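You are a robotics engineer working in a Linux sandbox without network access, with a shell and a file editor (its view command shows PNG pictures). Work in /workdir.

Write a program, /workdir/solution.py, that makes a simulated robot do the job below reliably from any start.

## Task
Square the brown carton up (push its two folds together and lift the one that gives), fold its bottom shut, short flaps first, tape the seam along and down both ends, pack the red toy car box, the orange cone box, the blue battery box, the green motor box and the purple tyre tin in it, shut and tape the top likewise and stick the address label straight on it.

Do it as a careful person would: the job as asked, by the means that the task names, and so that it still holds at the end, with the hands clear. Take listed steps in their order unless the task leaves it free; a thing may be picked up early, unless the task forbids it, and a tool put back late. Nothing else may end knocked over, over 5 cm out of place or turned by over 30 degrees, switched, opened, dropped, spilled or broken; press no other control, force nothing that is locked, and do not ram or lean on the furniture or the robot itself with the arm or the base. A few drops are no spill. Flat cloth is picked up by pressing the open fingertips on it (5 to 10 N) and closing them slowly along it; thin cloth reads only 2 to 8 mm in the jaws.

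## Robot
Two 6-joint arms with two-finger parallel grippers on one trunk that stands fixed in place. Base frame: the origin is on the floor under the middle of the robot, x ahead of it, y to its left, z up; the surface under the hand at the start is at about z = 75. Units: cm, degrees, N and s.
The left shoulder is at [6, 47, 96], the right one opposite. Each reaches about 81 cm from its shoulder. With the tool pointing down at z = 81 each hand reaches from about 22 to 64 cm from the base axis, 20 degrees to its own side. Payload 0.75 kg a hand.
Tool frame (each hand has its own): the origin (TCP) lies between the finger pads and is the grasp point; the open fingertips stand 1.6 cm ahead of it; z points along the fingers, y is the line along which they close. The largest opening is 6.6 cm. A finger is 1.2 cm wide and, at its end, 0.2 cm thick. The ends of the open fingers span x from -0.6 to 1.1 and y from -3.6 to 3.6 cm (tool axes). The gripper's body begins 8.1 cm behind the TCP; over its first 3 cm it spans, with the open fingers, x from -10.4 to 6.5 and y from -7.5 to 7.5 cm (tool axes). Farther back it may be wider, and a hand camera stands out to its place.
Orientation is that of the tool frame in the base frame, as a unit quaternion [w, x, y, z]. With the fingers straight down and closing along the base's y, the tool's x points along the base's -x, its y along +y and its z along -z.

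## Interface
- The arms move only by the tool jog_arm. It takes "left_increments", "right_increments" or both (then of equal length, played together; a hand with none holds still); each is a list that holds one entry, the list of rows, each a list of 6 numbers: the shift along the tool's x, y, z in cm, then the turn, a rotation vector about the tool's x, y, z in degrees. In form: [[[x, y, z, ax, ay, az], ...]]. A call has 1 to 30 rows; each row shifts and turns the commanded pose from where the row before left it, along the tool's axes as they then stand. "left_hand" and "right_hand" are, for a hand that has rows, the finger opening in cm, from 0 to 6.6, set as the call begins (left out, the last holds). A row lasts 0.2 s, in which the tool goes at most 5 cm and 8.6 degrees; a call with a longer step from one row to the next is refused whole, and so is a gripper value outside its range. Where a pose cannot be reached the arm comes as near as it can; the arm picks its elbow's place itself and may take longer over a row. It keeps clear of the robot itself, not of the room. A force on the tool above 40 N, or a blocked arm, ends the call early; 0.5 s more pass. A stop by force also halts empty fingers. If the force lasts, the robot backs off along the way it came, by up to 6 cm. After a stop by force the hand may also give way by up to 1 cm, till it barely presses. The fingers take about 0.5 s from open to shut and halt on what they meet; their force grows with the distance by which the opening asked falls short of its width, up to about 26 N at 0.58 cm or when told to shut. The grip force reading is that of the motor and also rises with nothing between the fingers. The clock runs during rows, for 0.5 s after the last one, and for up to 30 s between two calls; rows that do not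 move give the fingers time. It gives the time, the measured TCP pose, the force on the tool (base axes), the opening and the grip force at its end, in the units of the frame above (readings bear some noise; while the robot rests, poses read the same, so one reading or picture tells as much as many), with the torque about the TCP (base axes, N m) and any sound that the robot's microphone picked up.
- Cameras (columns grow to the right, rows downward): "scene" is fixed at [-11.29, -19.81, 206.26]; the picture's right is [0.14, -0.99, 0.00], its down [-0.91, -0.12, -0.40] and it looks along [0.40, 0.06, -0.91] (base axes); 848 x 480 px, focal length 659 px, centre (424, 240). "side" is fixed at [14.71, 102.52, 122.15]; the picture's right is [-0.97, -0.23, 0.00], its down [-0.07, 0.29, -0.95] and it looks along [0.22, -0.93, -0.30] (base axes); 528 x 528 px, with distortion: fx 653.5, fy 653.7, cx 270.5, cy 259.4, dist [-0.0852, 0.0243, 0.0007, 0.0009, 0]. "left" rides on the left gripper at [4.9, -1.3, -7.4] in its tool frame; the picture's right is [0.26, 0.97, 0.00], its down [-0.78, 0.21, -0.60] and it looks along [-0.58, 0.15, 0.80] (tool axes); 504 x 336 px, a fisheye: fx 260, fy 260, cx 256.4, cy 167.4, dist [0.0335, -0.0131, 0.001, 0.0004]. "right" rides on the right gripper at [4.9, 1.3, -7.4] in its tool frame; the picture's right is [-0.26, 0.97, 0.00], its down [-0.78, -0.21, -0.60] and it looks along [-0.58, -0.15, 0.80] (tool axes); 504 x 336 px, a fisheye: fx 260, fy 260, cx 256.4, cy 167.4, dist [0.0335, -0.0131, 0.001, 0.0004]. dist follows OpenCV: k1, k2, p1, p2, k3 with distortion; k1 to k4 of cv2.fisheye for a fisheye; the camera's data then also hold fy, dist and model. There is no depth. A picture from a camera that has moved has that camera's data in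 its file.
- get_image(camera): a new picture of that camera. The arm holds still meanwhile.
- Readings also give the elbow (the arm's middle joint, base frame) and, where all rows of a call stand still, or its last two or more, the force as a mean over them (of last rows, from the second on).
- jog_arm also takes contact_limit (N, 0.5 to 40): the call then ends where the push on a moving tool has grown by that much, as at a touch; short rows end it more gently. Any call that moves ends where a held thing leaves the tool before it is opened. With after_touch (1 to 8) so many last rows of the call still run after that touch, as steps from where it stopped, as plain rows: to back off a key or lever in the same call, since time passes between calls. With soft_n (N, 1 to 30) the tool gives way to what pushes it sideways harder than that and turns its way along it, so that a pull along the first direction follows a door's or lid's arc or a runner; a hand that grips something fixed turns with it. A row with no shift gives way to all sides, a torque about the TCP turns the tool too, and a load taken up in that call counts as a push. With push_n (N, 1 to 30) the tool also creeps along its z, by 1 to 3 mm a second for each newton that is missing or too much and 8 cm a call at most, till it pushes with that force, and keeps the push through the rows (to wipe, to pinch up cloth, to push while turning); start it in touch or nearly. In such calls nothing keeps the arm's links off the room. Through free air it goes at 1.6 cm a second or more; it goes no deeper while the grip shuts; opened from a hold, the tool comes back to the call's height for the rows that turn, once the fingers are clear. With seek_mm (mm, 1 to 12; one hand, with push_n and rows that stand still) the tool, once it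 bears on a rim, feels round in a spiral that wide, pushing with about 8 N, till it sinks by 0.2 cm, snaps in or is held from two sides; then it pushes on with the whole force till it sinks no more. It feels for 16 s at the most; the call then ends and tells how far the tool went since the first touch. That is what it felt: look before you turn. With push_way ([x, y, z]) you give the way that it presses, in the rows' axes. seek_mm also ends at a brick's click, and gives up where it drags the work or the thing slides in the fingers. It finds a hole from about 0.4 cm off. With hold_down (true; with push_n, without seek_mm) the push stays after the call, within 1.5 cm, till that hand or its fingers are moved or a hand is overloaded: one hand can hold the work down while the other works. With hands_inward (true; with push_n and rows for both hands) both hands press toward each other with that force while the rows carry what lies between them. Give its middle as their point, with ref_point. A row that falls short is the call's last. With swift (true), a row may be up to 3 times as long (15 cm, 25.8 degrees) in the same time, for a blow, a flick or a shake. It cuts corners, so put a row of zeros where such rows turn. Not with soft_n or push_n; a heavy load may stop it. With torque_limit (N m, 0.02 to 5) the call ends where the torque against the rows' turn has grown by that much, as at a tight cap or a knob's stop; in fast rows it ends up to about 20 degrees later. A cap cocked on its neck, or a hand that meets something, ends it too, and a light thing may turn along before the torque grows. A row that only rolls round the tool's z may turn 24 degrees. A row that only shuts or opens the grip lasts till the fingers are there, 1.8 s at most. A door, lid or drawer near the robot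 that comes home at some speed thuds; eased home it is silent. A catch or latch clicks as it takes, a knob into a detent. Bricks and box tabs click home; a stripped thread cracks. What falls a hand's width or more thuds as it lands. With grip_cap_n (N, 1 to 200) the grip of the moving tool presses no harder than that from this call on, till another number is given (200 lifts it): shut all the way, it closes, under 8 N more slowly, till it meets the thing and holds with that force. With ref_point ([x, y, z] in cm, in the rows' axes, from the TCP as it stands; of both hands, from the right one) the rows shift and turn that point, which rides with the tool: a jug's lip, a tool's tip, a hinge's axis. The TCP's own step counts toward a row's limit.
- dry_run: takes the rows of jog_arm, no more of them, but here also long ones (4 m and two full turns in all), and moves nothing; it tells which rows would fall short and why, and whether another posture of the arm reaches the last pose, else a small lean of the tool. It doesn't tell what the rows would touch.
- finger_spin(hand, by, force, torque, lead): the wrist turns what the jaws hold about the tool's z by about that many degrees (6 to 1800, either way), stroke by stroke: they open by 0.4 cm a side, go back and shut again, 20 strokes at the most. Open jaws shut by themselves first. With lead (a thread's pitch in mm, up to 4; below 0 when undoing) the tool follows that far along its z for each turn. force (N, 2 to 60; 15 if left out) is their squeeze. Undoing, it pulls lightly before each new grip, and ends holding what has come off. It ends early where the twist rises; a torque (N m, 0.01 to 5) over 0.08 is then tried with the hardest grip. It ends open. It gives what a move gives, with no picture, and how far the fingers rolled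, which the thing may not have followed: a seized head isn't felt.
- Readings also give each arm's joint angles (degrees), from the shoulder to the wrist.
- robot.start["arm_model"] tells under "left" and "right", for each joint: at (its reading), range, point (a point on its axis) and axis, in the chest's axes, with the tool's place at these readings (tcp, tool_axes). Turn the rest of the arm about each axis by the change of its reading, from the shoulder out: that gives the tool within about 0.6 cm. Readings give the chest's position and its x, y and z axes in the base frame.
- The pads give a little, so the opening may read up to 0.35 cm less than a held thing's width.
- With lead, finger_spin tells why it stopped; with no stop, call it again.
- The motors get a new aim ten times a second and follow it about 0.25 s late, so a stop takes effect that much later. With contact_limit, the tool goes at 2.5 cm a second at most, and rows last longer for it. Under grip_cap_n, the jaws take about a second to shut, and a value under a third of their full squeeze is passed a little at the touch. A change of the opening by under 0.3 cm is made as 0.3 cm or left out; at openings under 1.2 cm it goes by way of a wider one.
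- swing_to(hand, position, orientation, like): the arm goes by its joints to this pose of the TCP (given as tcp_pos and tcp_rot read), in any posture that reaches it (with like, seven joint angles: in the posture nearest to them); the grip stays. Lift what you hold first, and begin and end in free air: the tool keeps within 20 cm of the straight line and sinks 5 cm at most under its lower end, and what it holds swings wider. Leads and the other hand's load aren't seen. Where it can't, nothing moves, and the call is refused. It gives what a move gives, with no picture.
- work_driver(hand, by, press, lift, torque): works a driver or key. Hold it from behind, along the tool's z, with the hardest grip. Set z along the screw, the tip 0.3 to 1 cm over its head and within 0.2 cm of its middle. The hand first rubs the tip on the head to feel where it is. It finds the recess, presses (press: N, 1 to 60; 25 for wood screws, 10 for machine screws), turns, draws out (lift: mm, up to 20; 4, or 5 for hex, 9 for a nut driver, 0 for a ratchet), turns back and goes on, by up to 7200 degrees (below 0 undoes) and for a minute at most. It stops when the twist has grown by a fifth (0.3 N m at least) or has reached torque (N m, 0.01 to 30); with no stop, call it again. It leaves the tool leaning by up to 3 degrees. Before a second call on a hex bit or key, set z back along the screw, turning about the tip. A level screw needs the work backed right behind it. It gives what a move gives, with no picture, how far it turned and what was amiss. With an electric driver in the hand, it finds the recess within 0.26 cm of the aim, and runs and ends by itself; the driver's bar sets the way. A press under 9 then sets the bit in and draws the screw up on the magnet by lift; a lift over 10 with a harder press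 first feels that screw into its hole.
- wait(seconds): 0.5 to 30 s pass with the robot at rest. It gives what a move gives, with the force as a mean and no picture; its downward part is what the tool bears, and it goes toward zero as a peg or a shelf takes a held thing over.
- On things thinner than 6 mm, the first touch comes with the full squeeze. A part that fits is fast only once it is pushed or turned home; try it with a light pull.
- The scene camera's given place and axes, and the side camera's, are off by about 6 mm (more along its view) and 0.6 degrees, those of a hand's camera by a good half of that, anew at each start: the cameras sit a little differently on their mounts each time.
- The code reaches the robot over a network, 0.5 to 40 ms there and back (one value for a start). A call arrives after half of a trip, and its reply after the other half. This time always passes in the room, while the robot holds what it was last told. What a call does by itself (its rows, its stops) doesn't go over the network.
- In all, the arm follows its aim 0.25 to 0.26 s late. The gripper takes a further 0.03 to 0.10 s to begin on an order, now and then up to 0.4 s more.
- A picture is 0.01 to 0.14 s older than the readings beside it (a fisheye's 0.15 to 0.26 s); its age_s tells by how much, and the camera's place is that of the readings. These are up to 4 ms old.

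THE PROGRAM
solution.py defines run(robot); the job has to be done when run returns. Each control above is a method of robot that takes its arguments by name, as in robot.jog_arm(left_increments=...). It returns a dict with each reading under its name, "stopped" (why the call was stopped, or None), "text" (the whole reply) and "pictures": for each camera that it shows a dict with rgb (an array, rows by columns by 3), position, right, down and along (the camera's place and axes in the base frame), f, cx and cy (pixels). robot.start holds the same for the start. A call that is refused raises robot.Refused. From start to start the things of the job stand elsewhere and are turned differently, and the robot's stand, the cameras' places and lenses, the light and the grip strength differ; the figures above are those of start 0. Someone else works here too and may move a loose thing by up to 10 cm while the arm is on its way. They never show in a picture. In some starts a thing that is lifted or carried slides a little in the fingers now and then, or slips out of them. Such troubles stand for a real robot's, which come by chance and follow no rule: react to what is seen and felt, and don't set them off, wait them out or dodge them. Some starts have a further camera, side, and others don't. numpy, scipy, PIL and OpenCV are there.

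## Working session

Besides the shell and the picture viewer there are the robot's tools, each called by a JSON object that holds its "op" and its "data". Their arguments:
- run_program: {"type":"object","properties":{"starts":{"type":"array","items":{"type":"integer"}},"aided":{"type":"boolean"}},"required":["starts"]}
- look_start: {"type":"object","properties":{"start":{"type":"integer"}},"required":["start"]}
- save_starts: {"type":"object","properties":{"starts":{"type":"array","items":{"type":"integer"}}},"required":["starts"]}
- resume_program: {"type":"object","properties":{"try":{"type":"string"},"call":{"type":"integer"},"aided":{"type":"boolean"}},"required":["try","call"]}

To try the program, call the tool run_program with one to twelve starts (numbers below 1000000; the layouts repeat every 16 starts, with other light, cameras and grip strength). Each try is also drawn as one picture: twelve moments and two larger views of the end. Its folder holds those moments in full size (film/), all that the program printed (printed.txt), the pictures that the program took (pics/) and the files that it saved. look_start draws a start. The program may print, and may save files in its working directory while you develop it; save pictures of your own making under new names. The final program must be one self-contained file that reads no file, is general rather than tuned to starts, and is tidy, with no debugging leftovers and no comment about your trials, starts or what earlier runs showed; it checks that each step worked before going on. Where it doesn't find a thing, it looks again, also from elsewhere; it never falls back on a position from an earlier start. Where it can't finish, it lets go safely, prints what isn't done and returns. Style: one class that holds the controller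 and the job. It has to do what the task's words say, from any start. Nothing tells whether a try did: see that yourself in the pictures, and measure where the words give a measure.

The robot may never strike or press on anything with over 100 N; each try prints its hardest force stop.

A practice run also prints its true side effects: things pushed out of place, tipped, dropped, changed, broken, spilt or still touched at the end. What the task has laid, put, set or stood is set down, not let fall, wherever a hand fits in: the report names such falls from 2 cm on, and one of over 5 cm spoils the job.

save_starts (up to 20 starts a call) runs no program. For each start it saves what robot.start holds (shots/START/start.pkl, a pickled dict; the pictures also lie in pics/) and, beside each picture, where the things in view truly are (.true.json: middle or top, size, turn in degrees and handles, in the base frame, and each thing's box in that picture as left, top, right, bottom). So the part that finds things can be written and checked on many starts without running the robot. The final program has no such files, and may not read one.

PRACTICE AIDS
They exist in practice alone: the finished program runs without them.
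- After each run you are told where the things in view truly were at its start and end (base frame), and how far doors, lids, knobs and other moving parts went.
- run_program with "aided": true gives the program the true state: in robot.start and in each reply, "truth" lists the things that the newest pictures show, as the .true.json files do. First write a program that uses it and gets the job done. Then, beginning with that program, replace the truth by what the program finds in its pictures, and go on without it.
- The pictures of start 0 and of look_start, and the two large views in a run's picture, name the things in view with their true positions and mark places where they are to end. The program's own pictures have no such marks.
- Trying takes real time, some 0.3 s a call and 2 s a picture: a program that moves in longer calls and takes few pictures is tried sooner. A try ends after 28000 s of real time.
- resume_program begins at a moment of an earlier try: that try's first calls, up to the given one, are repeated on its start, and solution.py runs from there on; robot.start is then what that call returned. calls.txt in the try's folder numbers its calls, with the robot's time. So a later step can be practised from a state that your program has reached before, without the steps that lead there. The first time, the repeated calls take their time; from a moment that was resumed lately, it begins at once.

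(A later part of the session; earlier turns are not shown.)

```bash
cd /workdir; cat p/40_tape.py
```

```text
    # ------------------------------------------------------------ the tape gun

    def on_gun(self, place, angle=0):
        """The right hand's pose on the handle of the gun at this place, with the gun tipped up on its roller."""
        pivot = vec(11.6, GUN_GRASP[1], 0)
        return within(place, pivot + turn(Y, angle) @ (GUN_GRASP - pivot)), turn(Z, place[2]) @ DOWN

    def aloft(self, direction):
        """The right hand's pose beside the carton in which the gun can be turned round, with its head in this direction."""
        return vec(np.clip(self.place['table'][0] + 19, 40, 50), -49, 102), turn(Z, direction) @ DOWN

    def note_gun(self, roller):
        """Takes the gun to be held, swung down between the pads, with its roller at this point of the tool."""
        axes = DOWN.T @ turn(Y, SWING)
        self.contact['right'] = roller
        self.load['right'] = roller + (np.vstack([block(s.min(0), s.max(0), 3) for s in BULK['tape gun']]) - ROLLER) @ axes.T
        self.weight['right'] = [(roller + axes @ (GUN_MIDDLE - ROLLER), 3.6 * Z)]

    def find_gun(self):
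        target = np.clip(spot(self.place['tape gun'])[0], (42, -52, TABLE), (58, -25, TABLE))
        self.travel(right=self.viewpoint('right', target - 8 * X, pointing(45, 70), 30), right_hand=5)
        require(self.find('tape gun', [self.look('scene'), self.look('right')]), 'the tape gun does not lie where it should')
        return self.place['tape gun']

    def take_gun(self, place):
        """Grips the handle lightly and lifts it, so that the gun swings down between the pads; then grips hard."""
        self.gun_astray = True
        if self.gun_home is None:
            self.gun_home = place
        self.travel(right=shifted(self.on_gun(place), 5 * Z), right_hand=5)
        self.move(right=self.on_gun(place), step=1.5)
        self.grip('right', 0, rows=7, touching=['right'], grip_cap_n=9)
        require(1.7 < self.opening('right') < 2.9, 'the handle is not between the fingers')
        del self.place['tape gun']
        self.held['right'] = 'tape gun', self.return_gun
        self.move(right=[pushing(self.on_gun(place, angle), 2 * Z) for angle in range(5, 41, 5)], step=1)
        self.grip('right', 0, touching=['right'], grip_cap_n=200)
        self.note_gun(DOWN.T @ turn(Y, SWING) @ (ROLLER - GUN_GRASP))
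        self.move(right=shifted(self.on_gun(place, SWING), 5 * Z), step=1)
        self.say('lifted', self.opening('right'))
        require(2.03 < self.opening('right') < 2.5, 'the handle sits badly between the fingers')
        self.travel(right=self.aloft(0))

    def return_gun(self):
        """Sets the gun down where it was taken from, its roller first."""
        self.travel(right=self.aloft(0))
        self.move(right=shifted(self.on_gun(self.gun_home, SWING), 6 * Z))
        self.move(right=self.on_gun(self.gun_home, SWING), step=1)
        self.weight['right'], self.load['right'], self.contact['right'] = [], np.zeros((0, 3)), TIP
        laying = [self.on_gun(self.gun_home, angle) for angle in np.linspace(SWING, 0, 8)]
        self.move(right=laying[:-2], step=1, touching=['right'])
        self.go(right=laying[-2:], step=0.7, touching=['right'], contact_limit=22)
        self.say('laid')
        self.grip('right', 5)
        del self.held['right']
        self.place['tape gun'] = self.gun_home
        self.move(right=shifted(self.on_gun(self.gun_home), 8 * Z), step=2)

    def gun_view(self, name):
        """A picture in which neither the other things of the job count, nor what is grey or was amber all along."""
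        seen = self.look(name)
        others = [within(self.place[thing], np.vstack(self.looks[thing][1])) for thing in self.place.keys() & LOOKS.keys() - {'tape gun'}]
        seen['clear'] *= unhidden(seen, others) * (seen['tint'][1] > 0.17) * (self.no_amber if name == 'scene' else True)
        return seen

    def sight_fallen_gun(self):
        """The gun's place, pitch and roll, wherever and whichever way it lies."""
        self.park()
        views = [self.gun_view('scene')]
        for target in ((30, -50), (35, -20), (40, -72), (58, -45), None):
            if (rough := lie_of_gun(views, vec(42, -40, 0), (28, 45))) is not None:
                break
            require(target, 'the tape gun is not to be seen')
            self.travel(right=self.vantage('right', vec(*target, TABLE), Z, 42), right_hand=6.6)
            views = [self.gun_view('right')]
        self.place['tape gun'] = rough[:3]
        for toward in ((-0.5, -0.5, 1), (0.5, 0.2, 1)):
            self.travel(right=self.vantage('right', gun_solids(rough)[1].mean(0), unit(toward), 38), right_hand=6.6)
            views.append(self.gun_view('right'))
        at = lie_of_gun(views, rough, 10)
        self.say('fallen', rough, at, self.gun_lies(), cams=())
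        self.keep('fallen', rough if at is None else at, [{k: v for k, v in p.items() if k != 'tint'} for p in views], self.gains, dict(self.robot.truth))
        require(at is not None, 'the tape gun does not show clearly')
        return np.r_[at[:2], wrapped(at[2:])]

    def hang_and_lay(self, at):
        """Lifts the gun by its butt till it hangs over the free table, and lays it down on its plate."""
        def arc(foot, slide, direction, angles, length, lean, roll):
            return [(foot + min(index / 6, 1) * slide + turn(Z, direction) @ turn(Y, angle) @ vec(-length, 0, 3.2),
                     pointing(direction, 90 - lean * angle, roll)) for index, angle in enumerate(angles)]

        def ease(poses):
            return min(15, *(min(leeway('right', pose), 3 * (pose[0][0] - 20)) for pose in poses))

        middle, axes = gun_pose(at)
        foot = middle + axes @ vec(-16.6, -3, 2.9) - turn(Z, at[2]) @ turn(Y, at[3]) @ vec(-28.2, 0, 2.9)
        slide = (np.clip(foot, (self.place['table'][0] + 10, -55, 0), (50, -36, 0)) - foot) * (1, 1, 0)
        plans = [(max((arc(foot, slide, at[2], np.linspace(at[3], 90, 10), length, lean, roll + 180 * (axes[2, 2] < 0))
                       for lean in (0, 0.45)), key=ease),
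                  arc(within(place, (11.6, -3, 0)), 0, place[2], range(90, -1, -10), length, 0.45, roll), place)
                 for length in (28.2, 24) for roll in (0, 180) for place in self.gun_home + np.outer((0, 30, -30), Z)]
        rise, fall, place = max(plans, key=lambda plan: ease(plan[0] + plan[1]))
        self.travel(right=shifted(rise[0], 9 * Z), right_hand=5.5)
        self.move(right=rise[0], step=1.5)
        self.grip('right', 0, rows=7, touching=['right'], grip_cap_n=14)
        self.say('butt', self.opening('right'))
        require(1.7 < self.opening('right') < 3.6, 'the handle is not between the fingers')
        self.move(right=[pushing(pose, 3 * Z) for pose in rise + [shifted(rise[-1], 3 * Z)]], step=1.5)
        self.say('hanging', self.opening('right'))
        require(self.opening('right') > 1.7, 'the tape gun has slipped')
        turning = self.route('right', shifted(fall[0], 3 * Z))
        line = np.linspace(self.aim['right'][0], turning[-1][0], len(turning))
        self.move(right=[pushing((point, pose[1]), 3 * Z) for point, pose in zip(line, turning)], step=2)
        self.say('turned', self.opening('right'))
        self.move(right=fall, step=1.5, touching=['right'])
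        self.grip('right', 5)
        self.move(right=shifted(fall[-1], 8 * Z), step=2)
        self.place['tape gun'] = place

    def right_gun(self):
        """Sees to it that the gun, which may have fallen, lies on its plate where the hand can take it."""
        for _ in range(5):
            at = self.sight_fallen_gun()
            self.place['tape gun'] = at[:3]
            middle, axes = gun_pose(at)
            handy = all(pose[0][0] > 24 and leeway('right', pose) > 6 for pose in (self.on_gun(at), self.on_gun(at, 55)))
            if abs(axes[2, 1]) > 0.7:       # on its edge: a stroke up the roll's side tips it over
                stroke = [tip_at(middle + side * axes[:, 2] + up * Z, DOWN) for side, up in ((9, 9), (7.5, -1.5), (0, 5.5), (0, 10))]
                self.travel(right=stroke[0], right_hand=0)
                self.move(right=stroke, step=1)
            elif handy and axes[2, 2] > 0.97:
                return
            else:
                self.hang_and_lay(at)
        raise RuntimeError('the tape gun does not lie flat')

    def tidy_gun(self):
        """Makes sure that the gun lies where it was taken from."""
        def at_home():
            place = self.find_gun()
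            return apart(place, self.gun_home) < 3 and abs(place[2] - self.gun_home[2]) < 15

        if not at_home():
            self.take_gun(self.place['tape gun'])
            self.return_gun()
            require(at_home(), 'the tape gun is not back in its place')
        self.gun_astray = False

    # ------------------------------------------------------------ taping

    def rolling(self, along, high, lean, across=0.0, roll=0):
        """The right hand's pose with the gun's roller at this point of the carton, and its handle leaning toward the robot."""
        axes = self.body()[1] @ turn(X, -roll) @ turn(Y, -lean) @ np.column_stack([-Z, X, -Y]) @ turn(Y, -SWING) @ DOWN
        return self.at(along, across, high) - axes @ self.contact['right'], axes

    def hold_down(self, along, across, force):
        """Presses with the left hand on another spot of the upper end."""
        self.move(left=[shifted(self.aim['left'], up * Z) for up in (0, 2)]
                  + [self.holding(along, across, high, push, 33) for high, push in ((2, 0), (0, 0), (0, force))], step=1)

    def roll(self, poses, way, force, outset=0):
        """Rolls tape on through these poses, pressing along a way of the carton."""
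        way = self.body()[1] @ way
        poses = [pushing(pose, outset * way) for pose in poses]
        push = {'push_n': force, 'push_way': (way @ poses[0][1]).tolist(), 'touching': ['right'], 'step': 0.6}
        self.move(right=poses[0], step=0.7, touching=['right'])
        self.move(right=[poses[0]] * 12, **push)
        self.say('pressed', vec(*self.last['left_force']), vec(*self.last['right_force']), self.last['right_torque'][1], self.opening('right'))
        for pose in poses[1:]:
            self.move(right=pose, **push)
            self.say('rolled', vec(*self.last['right_force']), self.last['right_torque'][1], self.opening('right'))
        self.aim['right'] = self.pose('right')
        self.rebase('right')

    def tack(self, aside):
        """Rolls tape over the seam's far part, with other aims if none shows there; gives the aim that laid it.

        The gun leans so that the push and the roller's drag together do not twist it in the jaws.
        """
        for aim in aside + vec(0, -1.3, 1.3):
            self.move(right=[self.rolling(6, TOP + 3.5, 15), self.rolling(5, TOP + 2, 18, aim)])
            self.roll([self.rolling(along, TOP - 0.5, 18, aim) for along in (5, 11.8)], -Z, 3)
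            self.move(right=[self.rolling(11.8, TOP + 3, 18, aim), self.rolling(6, TOP + 3.5, 15, -15)], step=1.5)
            if self.shows_tape(self.look('scene'), (8, 0, 0.7), Z, 3):
                return aim
        raise RuntimeError('the gun lays no tape')

    def tape_seam(self, aside):
        """Now that the far part's tape holds the flaps, the left hand makes way for the rest to be rolled on."""
        self.hold_down(0, 5, 15)
        self.move(right=[self.rolling(6, TOP + 3.5, 15), self.rolling(7, TOP + 2, 2, aside)])
        self.roll([self.rolling(along, TOP - 0.5, 2, aside) for along in (7, -11.6)], -Z, 3)
        self.move(right=self.rolling(-11.6, TOP + 3, 2, aside), step=1)
        self.move(right=self.rolling(8, TOP + 3, 15, -2), step=2)
        self.hold_down(1, 0, 20)

    def tape_far_wall(self, aside):
        """Rolls tape down and up the far wall. The hand reaches ever farther past it, since the gun gives in the jaws."""
        def pose(depth, high):
            return self.rolling(WALL - depth, high, lean + np.interp(depth, (0.8, 4), (0, -8)), aside + 0.15 * max(depth, 0))

        lean = max(range(0, 21, 4), key=lambda lean: min(leeway('right', self.rolling(WALL + 2, 0, lean)), 15))
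        self.move(right=[self.rolling(WALL + 2, TOP + 2, 20), pose(-2, 0.5)], step=1.5)
        for start, end in ((0.3, -5), (-5, 1.2)):
            self.move(right=[pose(-1, start)] * 3, step=1)
            self.move(right=[pushing(pose(1.5, start), -3 * X), pushing(pose(4, end), -3 * X)], step=0.8)
            self.say('rolled', vec(*self.last['right_force']), self.last['right_torque'][1], self.opening('right'))
        self.move(right=[self.rolling(WALL - 1, TOP + 1.5, lean, aside), self.rolling(WALL, TOP + 4, 20, aside)], step=1)

    def tape_near_wall(self, aside):
        """Turns the gun round and rolls tape down the near wall; a second stroke makes up for its sag in the jaws.

        The gun lies nearly level, so that the push does not twist it, and is rolled a little to clear the platform.
        """
        def pose(out, high, across=aside + 0.8):
            return self.rolling(-WALL - out, high, 75, across, 13)

        def stroke(start, end):
            self.move(right=[pose(2.5, 3), pose(2.5, start)], step=1.5)
            self.roll([pose(0, start), pose(0, end)], X, 6.5, 5)
            sag = 6 * np.clip(self.opening('right') - 2.2, 0, 0.4)      # it prises the jaws apart as it sags
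            self.move(right=pose(3, end + 2), step=1.5)
            return sag

        self.travel(right=self.aloft(-60))
        self.travel(right=self.aloft(130))
        self.travel(right=pose(3, TOP + 4, -8))
        sag = stroke(-0.1, -4.5)
        stroke(1.1 + sag, -1.5)
        self.move(right=[pose(4, TOP + 4), pose(3, TOP + 4, -8)], step=1.5)
        self.travel(right=self.aloft(130))

    def tape(self, faces, aside):
        """Tapes these faces while the left hand holds the carton, aiming so far to the left of the seam."""
        if self.upper == SHUT and SEAM not in faces:
            self.travel(left=self.holding(1, 0, 3, dip=33), left_hand=0)
            self.hold_down(1, 0, 20)
        else:
            self.hold_shut()
        self.take_gun(self.find_gun())
        self.travel(right=self.aloft(-60))
        self.find('carton', [self.look('scene')], 4)
        way_in = [self.rolling(6, TOP + 3.5, 15, across) for across in (-20, -12, 0)]
        if SEAM in faces:
            self.travel(right=way_in[0])
            self.move(right=way_in)
            aside = self.tack(aside)
            self.tape_seam(aside)
            self.move(right=way_in[0], step=2)
        if NEAR in faces:
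            self.tape_near_wall(aside)
        if FAR in faces:        # last, since it twists the gun in the jaws
            self.travel(right=self.aloft(-60))
            self.travel(right=way_in[0])
            self.move(right=way_in)
            self.tape_far_wall(aside)
            self.move(right=way_in[0], step=2)
        self.move(left=[self.holding(1, across, high, dip=33) for across, high in ((0, 0), (3, 4), (6, 9))], step=1)
        self.return_gun()

    def shows_tape(self, seen, middle, out, length):
        """Whether the picture shows tape on both sides of the seam's line, over a length of a face about this point."""
        axes = self.body()[1] @ np.column_stack([np.cross(Y, out), Y, out])
        plane = grid(self.at(*middle), axes, (length / 2, 6.5), 4)
        colours = cv2.blur(sample(seen, plane).astype('float32') * self.gains[seen['name']], (5, 3)) + 2
        redness = np.log(colours[..., 0] / colours[..., 2])
        lanes = np.minimum(redness[18:26].max(0), redness[27:35].max(0)) - np.percentile(np.r_[redness[:10], redness[-10:]], 70)
        self.say('tape', lanes.min(), np.median(lanes), cams=())
        self.keep('tape', sample(seen, grid(self.at(*middle), axes, (length / 2 + 3, 9), 8)), lanes)
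        return lanes.min() > max(0.2, 0.6 * np.median(lanes))

    def bare_faces(self):
        """Looks at the seam and at both end walls; gives those that lack tape."""
        if self.upper != SHUT:
            return [SEAM, NEAR, FAR]
        bare = [] if self.shows_tape(self.look('scene'), (0, 0, 0.7), Z, 19.5) else [SEAM]
        self.park('left')
        for end in (FAR, NEAR):
            middle = (11.5 * end, 0, -2.65)
            self.travel(right=self.vantage('right', self.at(*middle), self.body()[1] @ unit((end, -0.5, 0.6 - 0.2 * end)), 26))
            if not self.shows_tape(self.look('right'), middle, end * X, 4.5):
                bare.append(end)
        return bare

    def seal(self):
        """Tapes the upper end shut, and goes over what is still bare with another aim."""
        while faces := self.bare_faces():
            require(self.passes < len(ASIDES), 'some of the tape is missing')
            self.tape(faces, ASIDES[self.passes])
            self.passes += 1
            self.find_carton()
        self.passes = 0
        self.tidy_gun()
```

```bash
cd /workdir; cat p/45_pack.py; sed -n 90,254p p/10_see.py
```

```text
    # ------------------------------------------------------------ packing

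    def on_thing(self, name, place, dip, up=0.0, back=0.0, tilt=0.0):
        """The pose round a thing at this place, or so far above and behind; the hand points along the place's heading.

        With a tilt, hand and thing lean about one of the thing's lower edges.
        """
        (_, width, height), (middle, level) = GOODS[name], spot(place)
        edge, axes = -np.sign(tilt) * width / 2 * Y, level @ turn(X, tilt) @ pointing(0, dip)
        point = edge + turn(X, tilt) @ (vec(3.3 - abs(SLOTS[name][1]), 0, height - 0.3) - edge)
        return middle + level @ point + up * Z - back * axes[:, 2], axes

    def ease(self, hand, name, place, dip):
        """How well the hand can come down round a thing at this place; negative where it cannot."""
        poses = [self.on_thing(name, place, dip, *off) for off in ((0, 0), (1, 10), (8, 0))]
        free = min(leeway(hand, pose) for pose in poses) - 10
        if free < -10:
            return -99
        points = np.vstack([hand_points(pose, min(GOODS[name][1] + 1.6, 6.6)) for pose in poses])
        return min(free, 12, 8 * self.room(points, name, 'tray'))

    def grasps(self, name, place, hands, dips):
        """Ways to take up a thing at this place, as ease, hand, place and dip, the best first."""
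        length, width, _ = GOODS[name]
        places = [place + (0, 0, turned) for turned in range(0, 360, 30 if length == width else 180)]
        return sorted(((self.ease(hand, name, place, dip) - dip / 100, hand, place, dip)
                       for place in places for hand in hands for dip in dips), key=lambda grasp: -grasp[0])

    def holds(self, hand):
        return 2.3 < self.opening(hand) < 6.3

    def pick(self, name, hands, dips):
        """Takes a thing up by its sides, in the best of these ways; gives the hand and its dip."""
        width, before = GOODS[name][1], vec(0, 0, 0)
        for _ in range(4):
            _, hand, place, dip = self.grasps(name, self.place[name], hands, dips)[0]
            self.travel(**{hand: self.on_thing(name, place, dip, 1, 10), hand + '_hand': 6.6})
            if apart(place, before) < 0.8:
                break
            before = place
            self.seek(name, [self.look(hand), self.look('scene')])
        place = max((place + turn(Z, place[2]) @ (side * Y) for side in (0, -0.5, 0.5)),
                    key=lambda place: min(self.ease(hand, name, place, dip), 3))
        self.move(**{hand: self.on_thing(name, place, dip, 0.5, 3.5), hand + '_hand': min(width + 1.8, 6.6)}, step=2)
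        self.move(**{hand: self.on_thing(name, place, dip)}, step=1, touching=[hand], contact_limit=22)
        require(self.lag(hand)[2] < 1, f'the fingers do not get round the {name}')
        self.grip(hand, 0, touching=[hand], grip_cap_n=200)
        self.say('gripped', name, hand, dip, place, self.opening(hand))
        require(self.holds(hand), f'the {name} is not between the fingers')
        point, axes = self.on_thing(name, place, dip)
        self.load[hand] = (within(place, LOOKS[name][1][0]) - point) @ axes
        self.held[hand] = name, lambda: self.put_by(hand, name, dip)
        del self.place[name]
        self.move(**{hand: self.on_thing(name, place, dip, 6)}, step=1.5)
        return hand, dip

    def put(self, hand, name, place, dip, start, over, tilt=0.0):
        """Feels down from a height over a place till the thing rests on what is there, lets it go and rises so high."""
        pose = self.on_thing(name, place, dip, start, tilt=tilt)
        self.move(**{hand: pose}, step=1.5)
        sunk = self.touch(hand, pose, most=start + 1.2, needed=False, firm=0.7)
        self.say('down', name, self.opening(hand), start - sunk)
        require(self.holds(hand), f'the {name} has slipped')
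        self.grip(hand, min(self.opening(hand) + 1.2, 6.6), touching=[hand])
        self.load[hand], self.place[name] = np.zeros((0, 3)), place
        del self.held[hand]
        self.move(**{hand: [self.on_thing(name, place, dip, up, tilt=tilt) for up in (6, over)]}, step=2)

    def put_by(self, hand, name, dip):
        """Sets the thing down on the table, at a place from which the right hand can take it to the carton."""
        def merit(place):
            worst = min(8 * self.room(within(place, block((-4.5, -4, 0.5), (4.5, 4, 0.5))), 'platform'), self.ease(hand, name, place, dip))
            if worst > 0:
                worst = min(worst, max(self.ease('right', name, place + (0, 0, turned), STOWING) for turned in (0, 180)))
            return min(worst, 9) - 0.1 * apart(place, middle)

        edge = self.place['table'][0]
        middle = vec(max(38, edge + 8), self.place['carton'][1] + 20)
        place = max((vec(*(middle + (x, y)), angle) for x in (-8, -4, 0, 4, 8) for y in (-4, -1, 2, 5) for angle in range(0, 360, 30)
                     if middle[0] + x > edge + 6), key=merit)
        self.say('relay', place, merit(place), cams=())
        self.travel(**{hand: self.on_thing(name, place, dip, 7)})
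        self.put(hand, name, place, dip, 2, 7)

    def stow(self, name):
        """Takes a thing to its slot in the carton; the hand leans so that its body keeps clear of the end walls."""
        self.find_carton()
        self.bring(self.berth())
        self.park('left')
        self.pick(name, ['right'], [STOWING])
        along, across = SLOTS[name]
        slot = vec(*self.at(along, across, 0)[:2], self.place['carton'][2] + 90 * np.sign(across))
        tilt = -6 * np.sign(along * across) * max(abs(along) - 2.8, 0)
        self.travel(right=self.on_thing(name, slot, STOWING, 20.5, tilt=tilt))
        self.confirm('carton')
        self.put('right', name, slot, STOWING, 5, 20.5, tilt)
        self.travel(right=self.vantage('right', self.at(0, 0, -8), Z, 32), right_hand=6.6)
        self.seek(name, [self.look('right')], 8, 30)

    def pack(self, name):
        """Puts a thing in the carton with the right hand; where that cannot get at it, it is first set beside the carton."""
        self.park()
        overview = self.look('scene')
        overview['clear'] *= unhidden(overview, [within(self.place['tape gun'], points) for points in BULK['tape gun']])
        for other in GOODS.keys() & self.place.keys() - {name}:
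            self.find(other, [overview])
        self.seek(name, [overview], 12, 90)
        if not self.over_carton(self.place[name]):
            if self.grasps(name, self.place[name], ['right'], [STOWING])[0][0] < 3:
                hand, dip = self.pick(name, SIDE, (STOWING, 75, 90))
                self.put_by(hand, name, dip)
            self.stow(name)
        require(self.over_carton(self.place[name]), f'the {name} is not in the carton')
        del self.place[name]
        flat = (cast(camera, points, plane[0, 0], normal) - plane[0, 0]) @ cell.T / (cell[0] @ cell[0])
        cv2.fillConvexPoly(mask, cv2.convexHull(np.round(flat * 16).astype('int32')), 255, cv2.LINE_AA, 4)
    return mask.astype('float32') / 255


def rim(mask, width):
    return cv2.dilate(mask, np.ones((2 * width + 1,) * 2, 'uint8')) - mask


def search(seen, colour, solids, middle, reach, headings, scale=3):
    """The place within reach of the middle where the solids best cover a patch of the colour."""
    points = np.vstack(solids)
    height, radius = TABLE + points[:, 2].mean(), np.ceil(np.linalg.norm(np.ptp(points, axis=0)) * 0.7 + 2)
    middle, reach = vec(*middle[:2], height), np.broadcast_to(reach, 2)
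    weights = sample(seen, grid(middle, np.eye(3), reach + radius, scale), likeness(seen, colour))
    plane, best = grid(middle, np.eye(3), (radius, radius), scale), []
    for angle in headings:
        mask = outline(seen, [within((*middle[:2], angle), points) for points in solids], plane)
        _, score, _, at = cv2.minMaxLoc(cv2.matchTemplate(weights, mask - 0.7 * rim(mask, scale), cv2.TM_CCORR))
        best.append((score, *(middle[:2] + vec(*at) / scale - reach), angle))
    return vec(*max(best)[1:])


def facing(seen, colour, solids, scale=6):
    """A grid about the solids that faces the camera, and what each cell adds to a score in square cm of the colour."""
    points = np.vstack(solids)
    middle = (points.min(0) + points.max(0)) / 2
    axes = frame(seen['position'] - middle, seen['axes'][:, 1])
    flat = (cast(seen, points, middle, axes[:, 2]) - middle) @ axes
    plane = grid(middle, axes, np.minimum(np.abs(flat).max(0)[:2] + 4, 45), scale)
    return plane, sample(seen, plane, likeness(seen, colour)) / scale ** 2


def agreement(views, colour, solids):
    """The score of the solids' outline in all views, and the share of it that shows the colour in the best view."""
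    score = share = 0
    for seen in views:
        plane, weights = facing(seen, colour, solids)
        mask = outline(seen, solids, plane)
        score += np.vdot(mask, weights)
        share = max(share, np.vdot(mask, weights > 0) / (max(np.vdot(mask, weights != 0), mask.sum() / 2) + 1))
    return score, share


def fit(views, colour, model, guess, steps):
    """Adjusts the figures that shape and place a model's solids till they cover the colour; gives them and the agreement."""
    layers = [(seen, *facing(seen, colour, model(guess))) for seen in views]

    def cost(change):
        solids = model(guess + change * steps)
        return 0.02 * change @ change - sum(np.vdot(outline(seen, solids, plane), weights) for seen, plane, weights in layers)

    change = np.zeros(len(guess))
    for size in (1, -0.5, 0.25):
        simplex = change + size * np.vstack([0 * change, np.eye(len(change))])
        change = minimize(cost, change, method='Nelder-Mead',
                          options={'initial_simplex': simplex, 'xatol': 0.03, 'fatol': 1}).x
    return guess + change * steps, *agreement(views, colour, model(guess + change * steps))


def match(views, looks, around, reach, turned):
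    """Like fit, for the place of a thing with these looks that is within reach of a place and turned by so much at most."""
    colour, solids = looks
    headings = around[2] + np.linspace(-turned, turned, 2 * round(turned / 7) + 1)
    return max((fit(views, colour, lambda at: [within(at, points) for points in solids],
                    search(seen, colour, solids, around, reach, headings), vec(0.5, 0.5, 4)) for seen in views),
               key=lambda result: result[1])


def apart(a, b):
    return np.linalg.norm(a[:2] - b[:2])


# ---------------------------------------------------------------- the things

GOODS = {'red box': (8.5, 4.0, 3.6), 'orange box': (7.0, 4.2, 3.2), 'blue box': (6.0, 3.1, 3.6),
         'green box': (5.0, 3.6, 3.0), 'purple tin': (4.9, 4.9, 3.6)}
SLOTS = {'red box': (5.7, 2.4), 'orange box': (-5.7, 3.15), 'blue box': (0, 3.6),        # along the seam and across it
         'green box': (-5.6, -3.9), 'purple tin': (0.2, -4.0)}
STOWING = 58                                            # the dip at which the hand's body fits between the long flaps
LOOKS = {'carton': ('brown', [slab(25.4, 37.2, 0.2, 0.8)]),      # colour, and the solids that have it
         'tray': ('grey', [slab(23, 24, 0.2, 1.1)]),
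         'label': ('white', [slab(11.4, 7.6, 7.48, 7.52)]),
         'tape gun': ('red', [drum(3.7, 5.3, 5.4), corners((-19.3, -4.0, 1.8), (-6.1, -2.0, 4.0))]),
         **{name: (name.split()[0], [drum(length / 2, 0.2, 0.2 + height) if length == width
                                     else slab(length, width, 0.2, 0.2 + height)])
            for name, (length, width, height) in GOODS.items()}}
BULK = {'platform': [corners((-42, -62, 0), (17.5, 62, 8.3))],   # solids to keep clear of, if not those above
        'table': [corners((42, -70, 0), (90, 70, 12)), corners((49, -70, 0), (90, 70, 27)), corners((29, 28, 0), (90, 70, 15))],
        'label': [slab(11.4, 7.6, 0, 7.6), slab(12, 12, 0, 7.6) + 2.6 * X],
        'tape gun': [slab(10.8, 6, 0, 5.5), slab(6, 10.8, 0, 5.5), slab(8.8, 8.8, 0, 5.5),
                     corners((-19.5, -4.2, 0), (0, -1.8, 4.2)), corners((-8.5, -4, 0), (0, 1.5, 1)),
                     corners((0, -7.2, 0), (11.8, 0, 5.5))]}
MARKS = {'carton': [((x, y, z), (2, 2)) for x in (-12.5, 12.5) for y, z in ((18.4, 0.7), (-18.4, 0.9), (3.6, 1))]
                   + [((x, 3.6, 1.1), (2.3, 2)) for x in (-5, 5)],      # level patches to recognise, and half sizes
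         'tray': [((x, y, 0.9), (2, 2)) for x in (-11, 11) for y in (-11.5, 11.5)],
         'label': [((x, 0, 7.5), (2.5, 3.4)) for x in (-3, 3)],
         'tape gun': [((0, 0, 5.4), (4, 4))],
         **{name: [((0, 0, 0.4 + height), vec(length, width) * (0.35 if length == width else 0.45))]
            for name, (length, width, height) in GOODS.items()}}

GUN_GRASP, GUN_MIDDLE, ROLLER = vec(-8.4, -3, 2.3), vec(0, -1, 2.9), vec(10.5, -5.7, 2.9)      # in the gun's axes
SWING = 37.0                                            # how far it swings down in the hand, till its butt meets the camera
GUN = [drum(5.3, 0.5, 5.3), LOOKS['tape gun'][1][1],                                         # roll, handle and tape
       np.array([(x, y, z) for x, y in ((5, 1.3), (9.4, -6.6), (9.8, -6.8)) for z in (0.5, 5.3)])]

UPRIGHT = np.eye(3)                                     # the carton's own x runs along its seam, z to its upper end
LYING = np.column_stack([Y, -Z, -X])
OPEN, AJAR, SHUT = (0, 0, 0, 0), (90, 90, 40, 40), (90, 90, 90, 90)      # of an end's far, near, left and right flap
SEAM, NEAR, FAR = 0, -1, 1                              # the faces that the tape runs over
ASIDES = (0.4, 1.0, -0.4, 1.6) * 2                      # how far to the left of the seam the gun is aimed, pass by pass
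WALL, TOP = 12.6, 1.9                                   # where the roller's axis lies on them
RIM = 4.65                                              # from the carton's middle to its short flaps' hinges


def panels(axes, upper, lower, square=90):
    """The walls and flaps of the carton with these axes, about its middle."""
    sheets = []
    for index, (out, apart, half, high) in enumerate(((X, 11.3, 7.5, RIM), (-X, 11.3, 7.5, RIM),
                                                      (Y, 7.8, 11, 5.1), (-Y, 7.8, 11, 5.1))):
        hinges = [out * apart + np.outer((-half, half), np.cross(Z, out)) + end * high * Z for end in (1, -1)]
        sheets.append(np.vstack(hinges))
        for hinge, end, angle in zip(hinges, (1, -1), (upper[index], lower[index])):
            sheets.append(np.vstack([hinge, hinge + 7.65 * (end * Z * cos(angle) - out * sin(angle))]))
    shear = np.column_stack([X, vec(cos(square), sin(square), 0), Z])
    return np.array(sheets) @ (axes @ shear).T


def resting(solids):
    return [points - np.vstack(solids)[:, 2].min() * Z for points in solids]


def gun_pose(at):
    """The pose of the gun that rests on the table at a place, pitched and rolled by two more angles."""
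    axes = turn(Z, at[2]) @ turn(Y, at[3]) @ turn(X, at[4])
    return vec(at[0], at[1], TABLE - (np.vstack(BULK['tape gun']) @ axes[2]).min()), axes


def gun_solids(at):
    middle, axes = gun_pose(at)
    return [middle + points @ axes.T for points in GUN]


def lie_of_gun(views, around, reach):
    """The place, pitch and roll of the gun that lies within reach of a place, or None if its red handle does not show there."""
    starts = [np.r_[match(views, ('amber', [points - TABLE * Z for points in gun_solids((0, 0, 0, *lie))]), around, reach, 175)[0], lie]
              for lie in ((0, 0), (30, 0), (0, 180), (30, 180), (-5, 90), (-20, -90), (20, -90))]
    at = max((fit(views, 'amber', gun_solids, start, vec(0.7, 0.7, 4, 5, 8)) for start in starts), key=lambda result: result[1])[0]
    return at if agreement(views, 'red', gun_solids(at)[1:2])[1] > 0.45 else None


def recognise(reference, seen, middle, axes, half, reach, scale=5):
    """The pixel at which a level patch of the reference picture shows in another picture, or None."""
    distance = np.linalg.norm(middle - seen['position'])
    if distance > 65 or not np.all(np.abs(pixel(seen, middle) / (seen['cx'], seen['cy']) - 1) < 1):
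        return None
    pattern = sample(reference, grid(middle, axes, half, scale))
    scores = cv2.matchTemplate(sample(seen, grid(middle, axes, np.add(half, reach), scale)),
                               cv2.GaussianBlur(pattern, (0, 0), distance / 100), cv2.TM_CCOEFF_NORMED)
    _, best, _, (column, row) = cv2.minMaxLoc(scores)
    if best < 0.72 or not (0 < row < scores.shape[0] - 1 and 0 < column < scores.shape[1] - 1):
        return None
    at = [index + (a - c) / (2 * (a - 2 * b + c) - 1e-6)
          for index, (a, b, c) in ((column, scores[row, column - 1:column + 2]), (row, scores[row - 1:row + 2, column]))]
    return pixel(seen, middle + axes[:, :2] @ (at - (vec(*scores.shape[::-1]) - 1) / 2) / scale)
```

```bash
cd /workdir; cat p/20_move.py; cat p/95_dev.py | head -90; cat s/sub.py; ls -t | head -30; nproc; uptime
```

```text
class Packer:
    """Controls the robot and does the job."""

    def __init__(self, robot):
        self.robot, self.last = robot, robot.start
        self.offset = {hand: np.zeros(6) for hand in SIDE}       # true joint angles less their readings
        self.camera_error = {name: np.zeros(6) for name in ('scene', *SIDE)}
        self.way = {hand: np.zeros(6) for hand in SIDE}          # the way in which each joint last went
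        self.aim, self.sent, self.mount = {}, {}, {}
        self.load = {hand: np.zeros((0, 3)) for hand in SIDE}    # points on what a hand holds, in its axes
        self.weight = {hand: [] for hand in SIDE}                # where and with what force it bears that
        self.contact = dict.fromkeys(SIDE, TIP)                  # where it exerts forces
        self.held = {}                                           # what a hand holds, and how to put it down
        self.place = {'platform': np.zeros(3)}
        self.looks, self.gun_home, self.gun_astray = dict(LOOKS), None, False
        self.jammed = False                                      # whether a fold has gone wrong, which may bend flaps
        self.passes = 0                                          # of the gun over the upper end
        self.attitude = self.upper = self.lower = self.former = self.no_amber = None
        self.gains = {name: np.ones(3) for name in self.camera_error}
        for hand in SIDE:
            point, axes = self.aim[hand] = self.pose(hand)
            seen = robot.start['pictures'][hand]
            self.mount[hand] = (axes.T @ (seen['position'] - point),
                                axes.T @ np.column_stack([seen['right'], seen['down'], seen['along']]))
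            self.rebase(hand)

    # ------------------------------------------------------------ moving

    def reading(self, hand):
        return np.delete(np.array(self.last[hand + '_joint angles'], float), 2)

    def pose(self, hand):
        return forward(hand, self.reading(hand) + self.offset[hand])

    def tip(self, hand, across=0.0):
        """Where the fingertips' middle is, or a spot so far along the jaws' line."""
        point, axes = self.pose(hand)
        return point + axes @ (TIP + across * Y)

    def lag(self, hand):
        """How far the point with which the hand bears on things is from where it was sent."""
        (point, axes), aim = self.pose(hand), self.aim[hand]
        return point - aim[0] + (axes - aim[1]) @ self.contact[hand]

    def opening(self, hand):
        return self.last[hand + '_opening']

    def rebase(self, hand):
        """Takes the hand to be free, so that the next move makes up for what it is off by."""
        q = self.reading(hand)
        self.sent[hand] = forward(hand, q + lead(hand, q, self.way[hand], self.weight[hand]))

    def plan(self, hand, poses):
        """For each pose the ways in which the joints then strive, and the command that gets the hand there."""
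        def joints(pose, force):
            q, forces = inverse(hand, pose) - self.offset[hand], [*self.weight[hand], (self.contact[hand], force)]
            return q, forces, q + lead(hand, q, 0, forces)

        steps, way, least = [], self.way[hand], min(1, leeway(hand, self.aim[hand], self.offset[hand]) - 1)
        before = joints(self.aim[hand], blend(self.aim[hand], self.aim[hand], 0)[2])[2]
        for pose in poses:
            require(leeway(hand, pose, self.offset[hand]) >= least, f'the {hand} hand cannot reach {np.round(pose[0])}')
            q, forces, urge = joints(pose, pose[2])
            require(np.abs(urge - before).max() <= 90, f'the {hand} wrist would have to flip at {np.round(pose[0])}')
            way, before = np.clip(way + (urge - before) / 0.1, -1, 1), urge
            steps.append((pose, way, forward(hand, q + lead(hand, q, way, forces))))
        return steps

    def go(self, left=None, right=None, step=3.0, angle=7.0, touching=(), **options):
        """Moves the hands together along straight lines through their poses; tells whether nothing stopped them.

        Hands that push, or are touching something, keep their command, and so go on pressing.
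        """
        routes = {hand: route if isinstance(route, list) else [route]
                  for hand, route in (('left', left), ('right', right)) if route is not None}
        tracks = {hand: [self.aim[hand]] for hand in routes}
        for index in range(max(map(len, routes.values()))):
            legs = {hand: (tracks[hand][-1], route[min(index, len(route) - 1)]) for hand, route in routes.items()}
            count = 1 + int(max(max(np.linalg.norm(b[0] - a[0]) / step, np.linalg.norm(spin_of(a[1].T @ b[1])) / angle,
                                    np.linalg.norm(blend(a, b, 1)[2] - blend(a, b, 0)[2]) / 3)
                                for a, b in legs.values()) - 1e-6)
            for hand, (a, b) in legs.items():
                tracks[hand] += [blend(a, b, (i + 1) / count) for i in range(count)]
        plans = {hand: self.plan(hand, track[1:]) for hand, track in tracks.items()}
        rows = {hand: [] for hand in plans}
        for steps in zip(*plans.values()):
            legs = {hand: (self.sent[hand], command) for hand, (_, _, command) in zip(plans, steps)}
            count = 1 + int(max(max(np.linalg.norm(b[0] - a[0]) / 4.9, np.linalg.norm(spin_of(a[1].T @ b[1])) / 8.5)
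                                for a, b in legs.values()))
            if len(next(iter(rows.values()))) + count > 30 and not self.send(rows, options):
                return False
            for hand, state in zip(plans, steps):
                poses = [blend(*legs[hand], i / count) for i in range(count + 1)]
                rows[hand] += [np.r_[a[1].T @ (b[0] - a[0]), spin_of(a[1].T @ b[1])].tolist() for a, b in zip(poses, poses[1:])]
                self.aim[hand], self.way[hand], self.sent[hand] = state
        if not self.send(rows, options):
            return False
        for hand in plans:
            if hand not in touching and not self.aim[hand][2].any():
                self.rebase(hand)
        return True

    def send(self, rows, options):
        """Plays the rows and empties them."""
        self.last = self.robot.jog_arm(**{hand + '_increments': [list(rows[hand])] for hand in rows}, **options)
        stopped = self.last['stopped'] or any(np.linalg.norm(self.lag(hand)) > 9 for hand in rows)
        for hand, (name, _) in self.held.items():
            require(self.opening(hand) > 1, f'the {name} has slipped')
        for hand in rows:
            rows[hand].clear()
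            if stopped:
                self.aim[hand] = self.pose(hand)
                self.rebase(hand)
        return not stopped

    def move(self, left=None, right=None, **options):
        """Like go, for moves that nothing should stop."""
        require(self.go(left, right, **options), f'an arm was stopped on its way ({self.last["stopped"]})')

    def grip(self, hand, opening, rows=4, **options):
        self.move(**{hand: [self.aim[hand]] * rows, hand + '_hand': opening}, **options)

    def touch(self, hand, pose, way=-Z, most=3.0, needed=True, firm=0.5):
        """Feels from a pose along a way till the hand is held back; tells how far from the pose that is."""
        for depth in np.arange(0.6, most, 0.4):
            self.move(**{hand: shifted(pose, depth * way)}, step=0.5, touching=[hand])
            behind, force = -self.lag(hand) @ way, -way @ self.last[hand + '_force']
            if behind > firm or behind > 0.15 and force > 20:
                return depth - behind
        require(not needed, f'the {hand} hand feels nothing at {np.round(pose[0])}')
        return most

    def gaps(self, points, ignored=()):
        """For each solid around, how far each point lies outside it in x, y and z."""
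        for name in self.place.keys() - set(ignored):
            middle, axes = spot(self.place[name])
            local = (points - middle) @ axes
            solids = BULK.get(name) or [np.vstack(self.looks[name][1])]
            if name == 'carton' and self.former:
                solids.append(np.vstack(resting(panels(*self.former))))
            for solid in solids:
                yield np.maximum(solid.min(0) - (0, 0, 99) - local, local - solid.max(0))

    def room(self, points, *ignored):
        """The least distance from the points to the things around; negative where they are inside one."""
        return min((np.linalg.norm(np.maximum(gap, 0), axis=1) + np.minimum(gap.max(1), 0)).min()
                   for gap in self.gaps(points, ignored))

    def deficit(self, hand, pose):
        """How much higher the hand and its load would have to be to pass clear over everything."""
        points = np.vstack([hand_points(pose), self.load[hand] @ pose[1].T + pose[0]])
        return 2 + max(np.max(-gap[gap[:, :2].max(1) < 1.5, 2], initial=TABLE - points[:, 2].min())
                       for gap in self.gaps(points))

    def drawn_in(self, hand, pose):
        """The pose, moved toward the shoulder if it is too far out."""
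        inward = unit((shoulder(hand) - pose[0]) * (1, 1, 0))
        return max((shifted(pose, by * inward) for by in range(10)), key=lambda pose: leeway(hand, pose, self.offset[hand]) > 2)

    def route(self, hand, goal):
        """Poses that take the hand to the goal by its joints, raised where something is in the way."""
        require(leeway(hand, goal) >= 0, f'the {hand} hand cannot reach {np.round(goal[0])}')
        start = self.aim[hand]
        ends = [shifted(pose, max(0, self.deficit(hand, pose)) * Z) for pose in (start, goal)]
        a, b = [inverse(hand, high if leeway(hand, high) > 0 else low) for high, low in zip(ends, (start, goal))]
        fine = [forward(hand, q) for q in np.linspace(a, b, 40)]
        cost = np.cumsum([0] + [max(np.linalg.norm(v[0] - u[0]) / 4.0, np.linalg.norm(spin_of(u[1].T @ v[1])) / 7.0,
                                    np.abs(b - a).max() / 39 / 10.0) for u, v in zip(fine, fine[1:])])
        share = np.interp(np.linspace(0, cost[-1], int(cost[-1]) + 2), cost, np.linspace(0, 1, 40))
        poses = [forward(hand, a + (b - a) * t) for t in share]
        need = np.maximum([self.deficit(hand, pose) for pose in poses], 0)
        index = np.arange(len(need))
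        lift = np.maximum((need - 1.5 * np.abs(index - index[:, None])).max(1), 0)
        return [self.drawn_in(hand, shifted(pose, up * Z)) for pose, up in zip(poses, lift)] + [goal]

    def travel(self, left=None, right=None, **options):
        """Takes hands through free air to poses that can be come down on."""
        goals = {'left': left, 'right': right}
        self.move(**{hand: self.route(hand, goal) for hand, goal in goals.items() if goal is not None},
                  step=4.5, angle=8.0, **options)

    def park(self, *hands):
        """Draws the hands, or both, back over the robot's own platform, out of the scene camera's view."""
        self.travel(**{hand: (vec(8, 29 * SIDE[hand], 104), pointing(-90 * SIDE[hand], 80)) for hand in hands or SIDE})

    # ------------------------------------------------------------ taking pictures

    def look(self, name):
        """A new picture, with the camera's true place."""
        if name in SIDE:
            self.last = self.robot.wait(seconds=0.5)
        seen = dict(self.robot.get_image(camera=name)['pictures'][name], name=name)
        seen['told'] = np.array(seen['position'], float), np.column_stack([seen['right'], seen['down'], seen['along']])
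        seen['tint'] = tint(seen['rgb'], self.gains[name])
        seen['readings'] = {hand: self.reading(hand) for hand in SIDE}
        seen = self.placed(seen, self.offset, self.camera_error)
        parts = []
        for hand in SIDE:
            pose, joints, _ = links(hand, self.reading(hand) + self.offset[hand])
            if name == hand:
                parts += hand_parts(pose, self.opening(hand))[:2]
            elif name == 'scene':
                ball = drum(4, -3, 3)
                parts += hand_parts(pose, self.opening(hand)) + [np.vstack([joints[i] + ball, joints[i + 1] + ball]) for i in (1, 2)]
        return {**seen, 'clear': unhidden(seen, parts)}

    def placed(self, seen, offset, camera_error):
        """The picture with the place that its camera has, given these errors of the joints and the cameras."""
        name, (point, axes) = seen['name'], seen['told']
        if name in SIDE:
            tool, tool_axes = forward(name, seen['readings'][name] + offset[name])
            point, axes = tool + tool_axes @ self.mount[name][0], tool_axes @ self.mount[name][1]
        return nudged({**seen, 'position': point, 'axes': axes}, camera_error[name])

    def viewpoint(self, hand, target, axes, distance):
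        """The pose with these axes in which the hand's camera sees the target beyond the fingers."""
        return target - axes @ (distance * unit([-0.4, 0.1 * SIDE[hand], 0.91]) + self.mount[hand][0]), axes

    def vantage(self, hand, target, toward, distance):
        """A free pose in which the hand's camera sees the target from as near to a direction as can be."""
        poses = [self.viewpoint(hand, target, pointing(azimuth, dip, roll), distance)
                 for azimuth in range(-180, 180, 15) for dip in (30, 45, 60, 75) for roll in range(-135, 136, 45)]
        for pose in sorted(poses, key=lambda pose: -(pose[0] + pose[1] @ self.mount[hand][0]) @ toward):
            if leeway(hand, pose) > 15 and self.deficit(hand, pose) <= 0:
                return pose
        raise RuntimeError(f'the {hand} hand cannot look at {np.round(target)}')



import pickle, glob, os, time
np.set_printoptions(precision=1, suppress=True, linewidth=200)


import builtins, sys, traceback
def print(*a, **k):
    if 'MOCK' in globals(): return builtins.print(*a, **k)
    with open('log.txt', 'a') as f:
        builtins.print(*a, file=f)
        if str(a[0]).startswith('While'): builtins.print('   AT', type(sys.exc_info()[1]).__name__, *[f'{t.name}:{t.lineno}' for t in traceback.extract_tb(sys.exc_info()[2])[1:]], file=f)
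    if not str(a[0]).startswith((' #', '==', '   ')) or 'LOUD' in globals(): builtins.print(*a)


class Counter:
    def __init__(s, robot): s.r = robot; s.n = 0; s.start = robot.start; s.Refused = getattr(robot, 'Refused', Exception); s.truth = {}
    def __getattr__(s, k):
        def f(**a):
            out = getattr(s.r, k)(**a); s.n += 1
            if k == 'get_image': s.truth.update({t['name']: dict(t, n=s.n) for t in out.get('truth', [])})
            elif out.get('stopped') and 'contact_limit' not in a: print('   STOP', s.n, out['stopped'][:60])
            if out.get('sound'): print('   SOUND', s.n, out['sound'])
            return out
        return f


class Dev(Packer):
    def told(s, since=0):
        T = {n: t for n, t in s.robot.truth.items() if t['n'] > since}; c = T.get('brown carton')
        return (f"C{c['centre']} {c.get('yaw')} t{c.get('tilt')} " if c else '') + ' '.join(sorted(f"{n.split()[2][0]}{n.split()[3][0]}={t['now']:.0f}" for n, t in T.items() if n.startswith('brown') and 'now' in t and abs(t['now']) > 1 and n[13:] not in ('back wall',)))
    def label_truth(s):
        if 'MOCK' in globals() or VERBOSE < 2: return ''
        s.look('scene'); t = s.robot.truth.get('address label'); return f"{t['centre']} {t.get('yaw')} t{t.get('tilt')} {t.get('foot_top_z')}" if t else ''
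    def gun_lies(s):
        t = s.robot.truth.get('red tape gun'); return f"G{t['centre']} {t.get('yaw')} t{t.get('tilt')} h{t.get('handles')}" if t else ''
    def gun_truth(s, n):
        t = s.robot.truth.get('red tape gun')
        if 'tape gun' in s.place or not t or t['n'] <= n or 'handles' not in t: return ''
        p, R = s.pose('right'); c = vec(*t['handles'][0]); w = vec(*t['centre']) - c; a = unit(np.cross(w, R[:, 1])); h = turn(a, -11.3) @ unit(w); b = np.cross(a, h)
        P = c + 23.3 * h - 2.7 * b; m, K = s.body(); ht = R.T @ h
        return f"roller{(P - m) @ K - RIM * Z} lean {np.degrees(np.arcsin(h @ K[:, :2]))} swing {heading((-ht[0], ht[2])):.1f} off{R.T @ (P - p) - s.contact['right']}"
    def say(s, *a, cams=('scene',)):
        if 'MOCK' in globals() or not VERBOSE: return
        n = s.robot.n
        if VERBOSE < 2 and a[0] not in ('pressed', 'left 85', 'closed'): cams = ()
        for c in cams: s.log.append(('say', a[0], {k: v for k, v in s.look(c).items() if k != 'tint'}, {h: s.pose(h) for h in SIDE}, s.gains, dict(s.robot.truth)))
        print(f' #{n}', *[np.round(v, 2) if isinstance(v, (float, np.ndarray)) else {k: round(float(w), 2) for k, w in v.items()} if isinstance(v, dict) else v for v in a], *[f"{h[0]}{s.lag(h)}" for h in SIDE], s.told(n), s.gun_truth(n))
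    def keep(s, *a):
        if 'MOCK' not in globals(): s.log.append((*a, {}))
    def find(s, name, views, *a, **k):
        if 'MOCK' in globals(): return True
        before = s.place[name]; r = Packer.find(s, name, views, *a, **k)
        if s.index and (name not in GOODS or len(a) or len(views) > 1 or apart(before, s.place[name]) > 1):
            s.log.append((name, s.place[name], s.looks[name], [{k: v for k, v in p.items() if k != 'tint'} for p in views], s.gains, dict(s.robot.truth)))
            print(f' #{s.robot.n} found' if r else f' #{s.robot.n} NOT FOUND', name, s.place[name], f'{apart(before, s.place[name]):.1f}', s.told(s.robot.n - 6) if name == 'carton' else '')
        return r


def saved_state(start):
    best = []
    for folder in sorted(glob.glob('/workdir/runs/*/calls.txt'))[-40:]:
        times = {int(l.split()[0]): float(l.split()[1]) for l in open(folder) if l[0].isdigit()}
        for path in glob.glob(folder[:-9] + 'state_*.pkl'):
            n = int(path.split('_')[-1][:-4])
            if abs(times.get(n, -9) - start['t']) < 0.3:
                st = pickle.load(open(path, 'rb'))
                best.append((abs(times[n] - start['t']) + sum(np.linalg.norm(forward(h, np.delete(start[h + '_joint angles'], 2) + st['offset'][h])[0] - st['aim'][h][0]) for h in SIDE), path, n))
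    return min(best)[1:]


def run(robot):
    resumed = 'MOCK' not in globals() and ('arm_model' not in robot.start or robot.start.get('t', 1) > 0)
    d = Dev.__new__(Dev) if resumed else Dev(Counter(robot)); d.log = []; first = 0
    if not resumed and 'FORCE' in globals(): FORCE(d)
    if 'MOCK' in globals(): robot.prepare(d); first = 1
    elif resumed:
        d.robot = Counter(robot); path, n = globals().get('STATE') or saved_state(robot.start); print('from', path[14:]); state = pickle.load(open(path, 'rb')); d.former = None; d.gun_astray = d.jammed = False; d.no_amber = True; d.__dict__.update(state); d.robot.n = n; d.last = d.robot.wait(seconds=0.5)
        first = globals().get('STEP', state['index'] + 1)
        if 'PATCH' in globals(): PATCH(d)
    try:
        for d.index, (what, step) in list(enumerate(d.steps()))[first:globals().get('LAST')]:
            if 'MOCK' in globals(): robot.stage = f'{d.index} {what[-14:]}'; step(); continue
            if not d.attempt(what, step): print('FAIL', what, d.robot.n); break
            pickle.dump({k: v for k, v in d.__dict__.items() if k not in ('robot', 'log', 'last')}, open(f'state_{d.robot.n}.pkl', 'wb')); print(f'== {d.index} {what} #{d.robot.n} t={d.last["t"]:.0f}')
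        else: 'MOCK' in globals() or print('ALL DONE')
    except RuntimeError as e: print('FAIL', what, d.robot.n, e)
    finally:
        if 'MOCK' not in globals(): pickle.dump(d.log, open('finds.pkl', 'wb'))
def sub(path, *pairs):
    s=open('/workdir/p/'+path).read()
    for a,b in pairs:
        assert s.count(a)==1,(path,a,s.count(a)); s=s.replace(a,b)
    open('/workdir/p/'+path,'w').write(s)
def between(path, a, b, new):
    s=open('/workdir/p/'+path).read(); i=s.index(a); j=s.index(b,i) if b else len(s)
    open('/workdir/p/'+path,'w').write(s[:i]+new+s[j:])
s
runs
p_121
final_121.py
solution.py
p
p_120
p_119
p_118
p_116
x
p_110
p_102
p_095
p_089
p_087
v
shots
dev
pics
start0
2
 18:19:21 up 21:23,  0 users,  load average: 0.13, 0.10, 0.17
```

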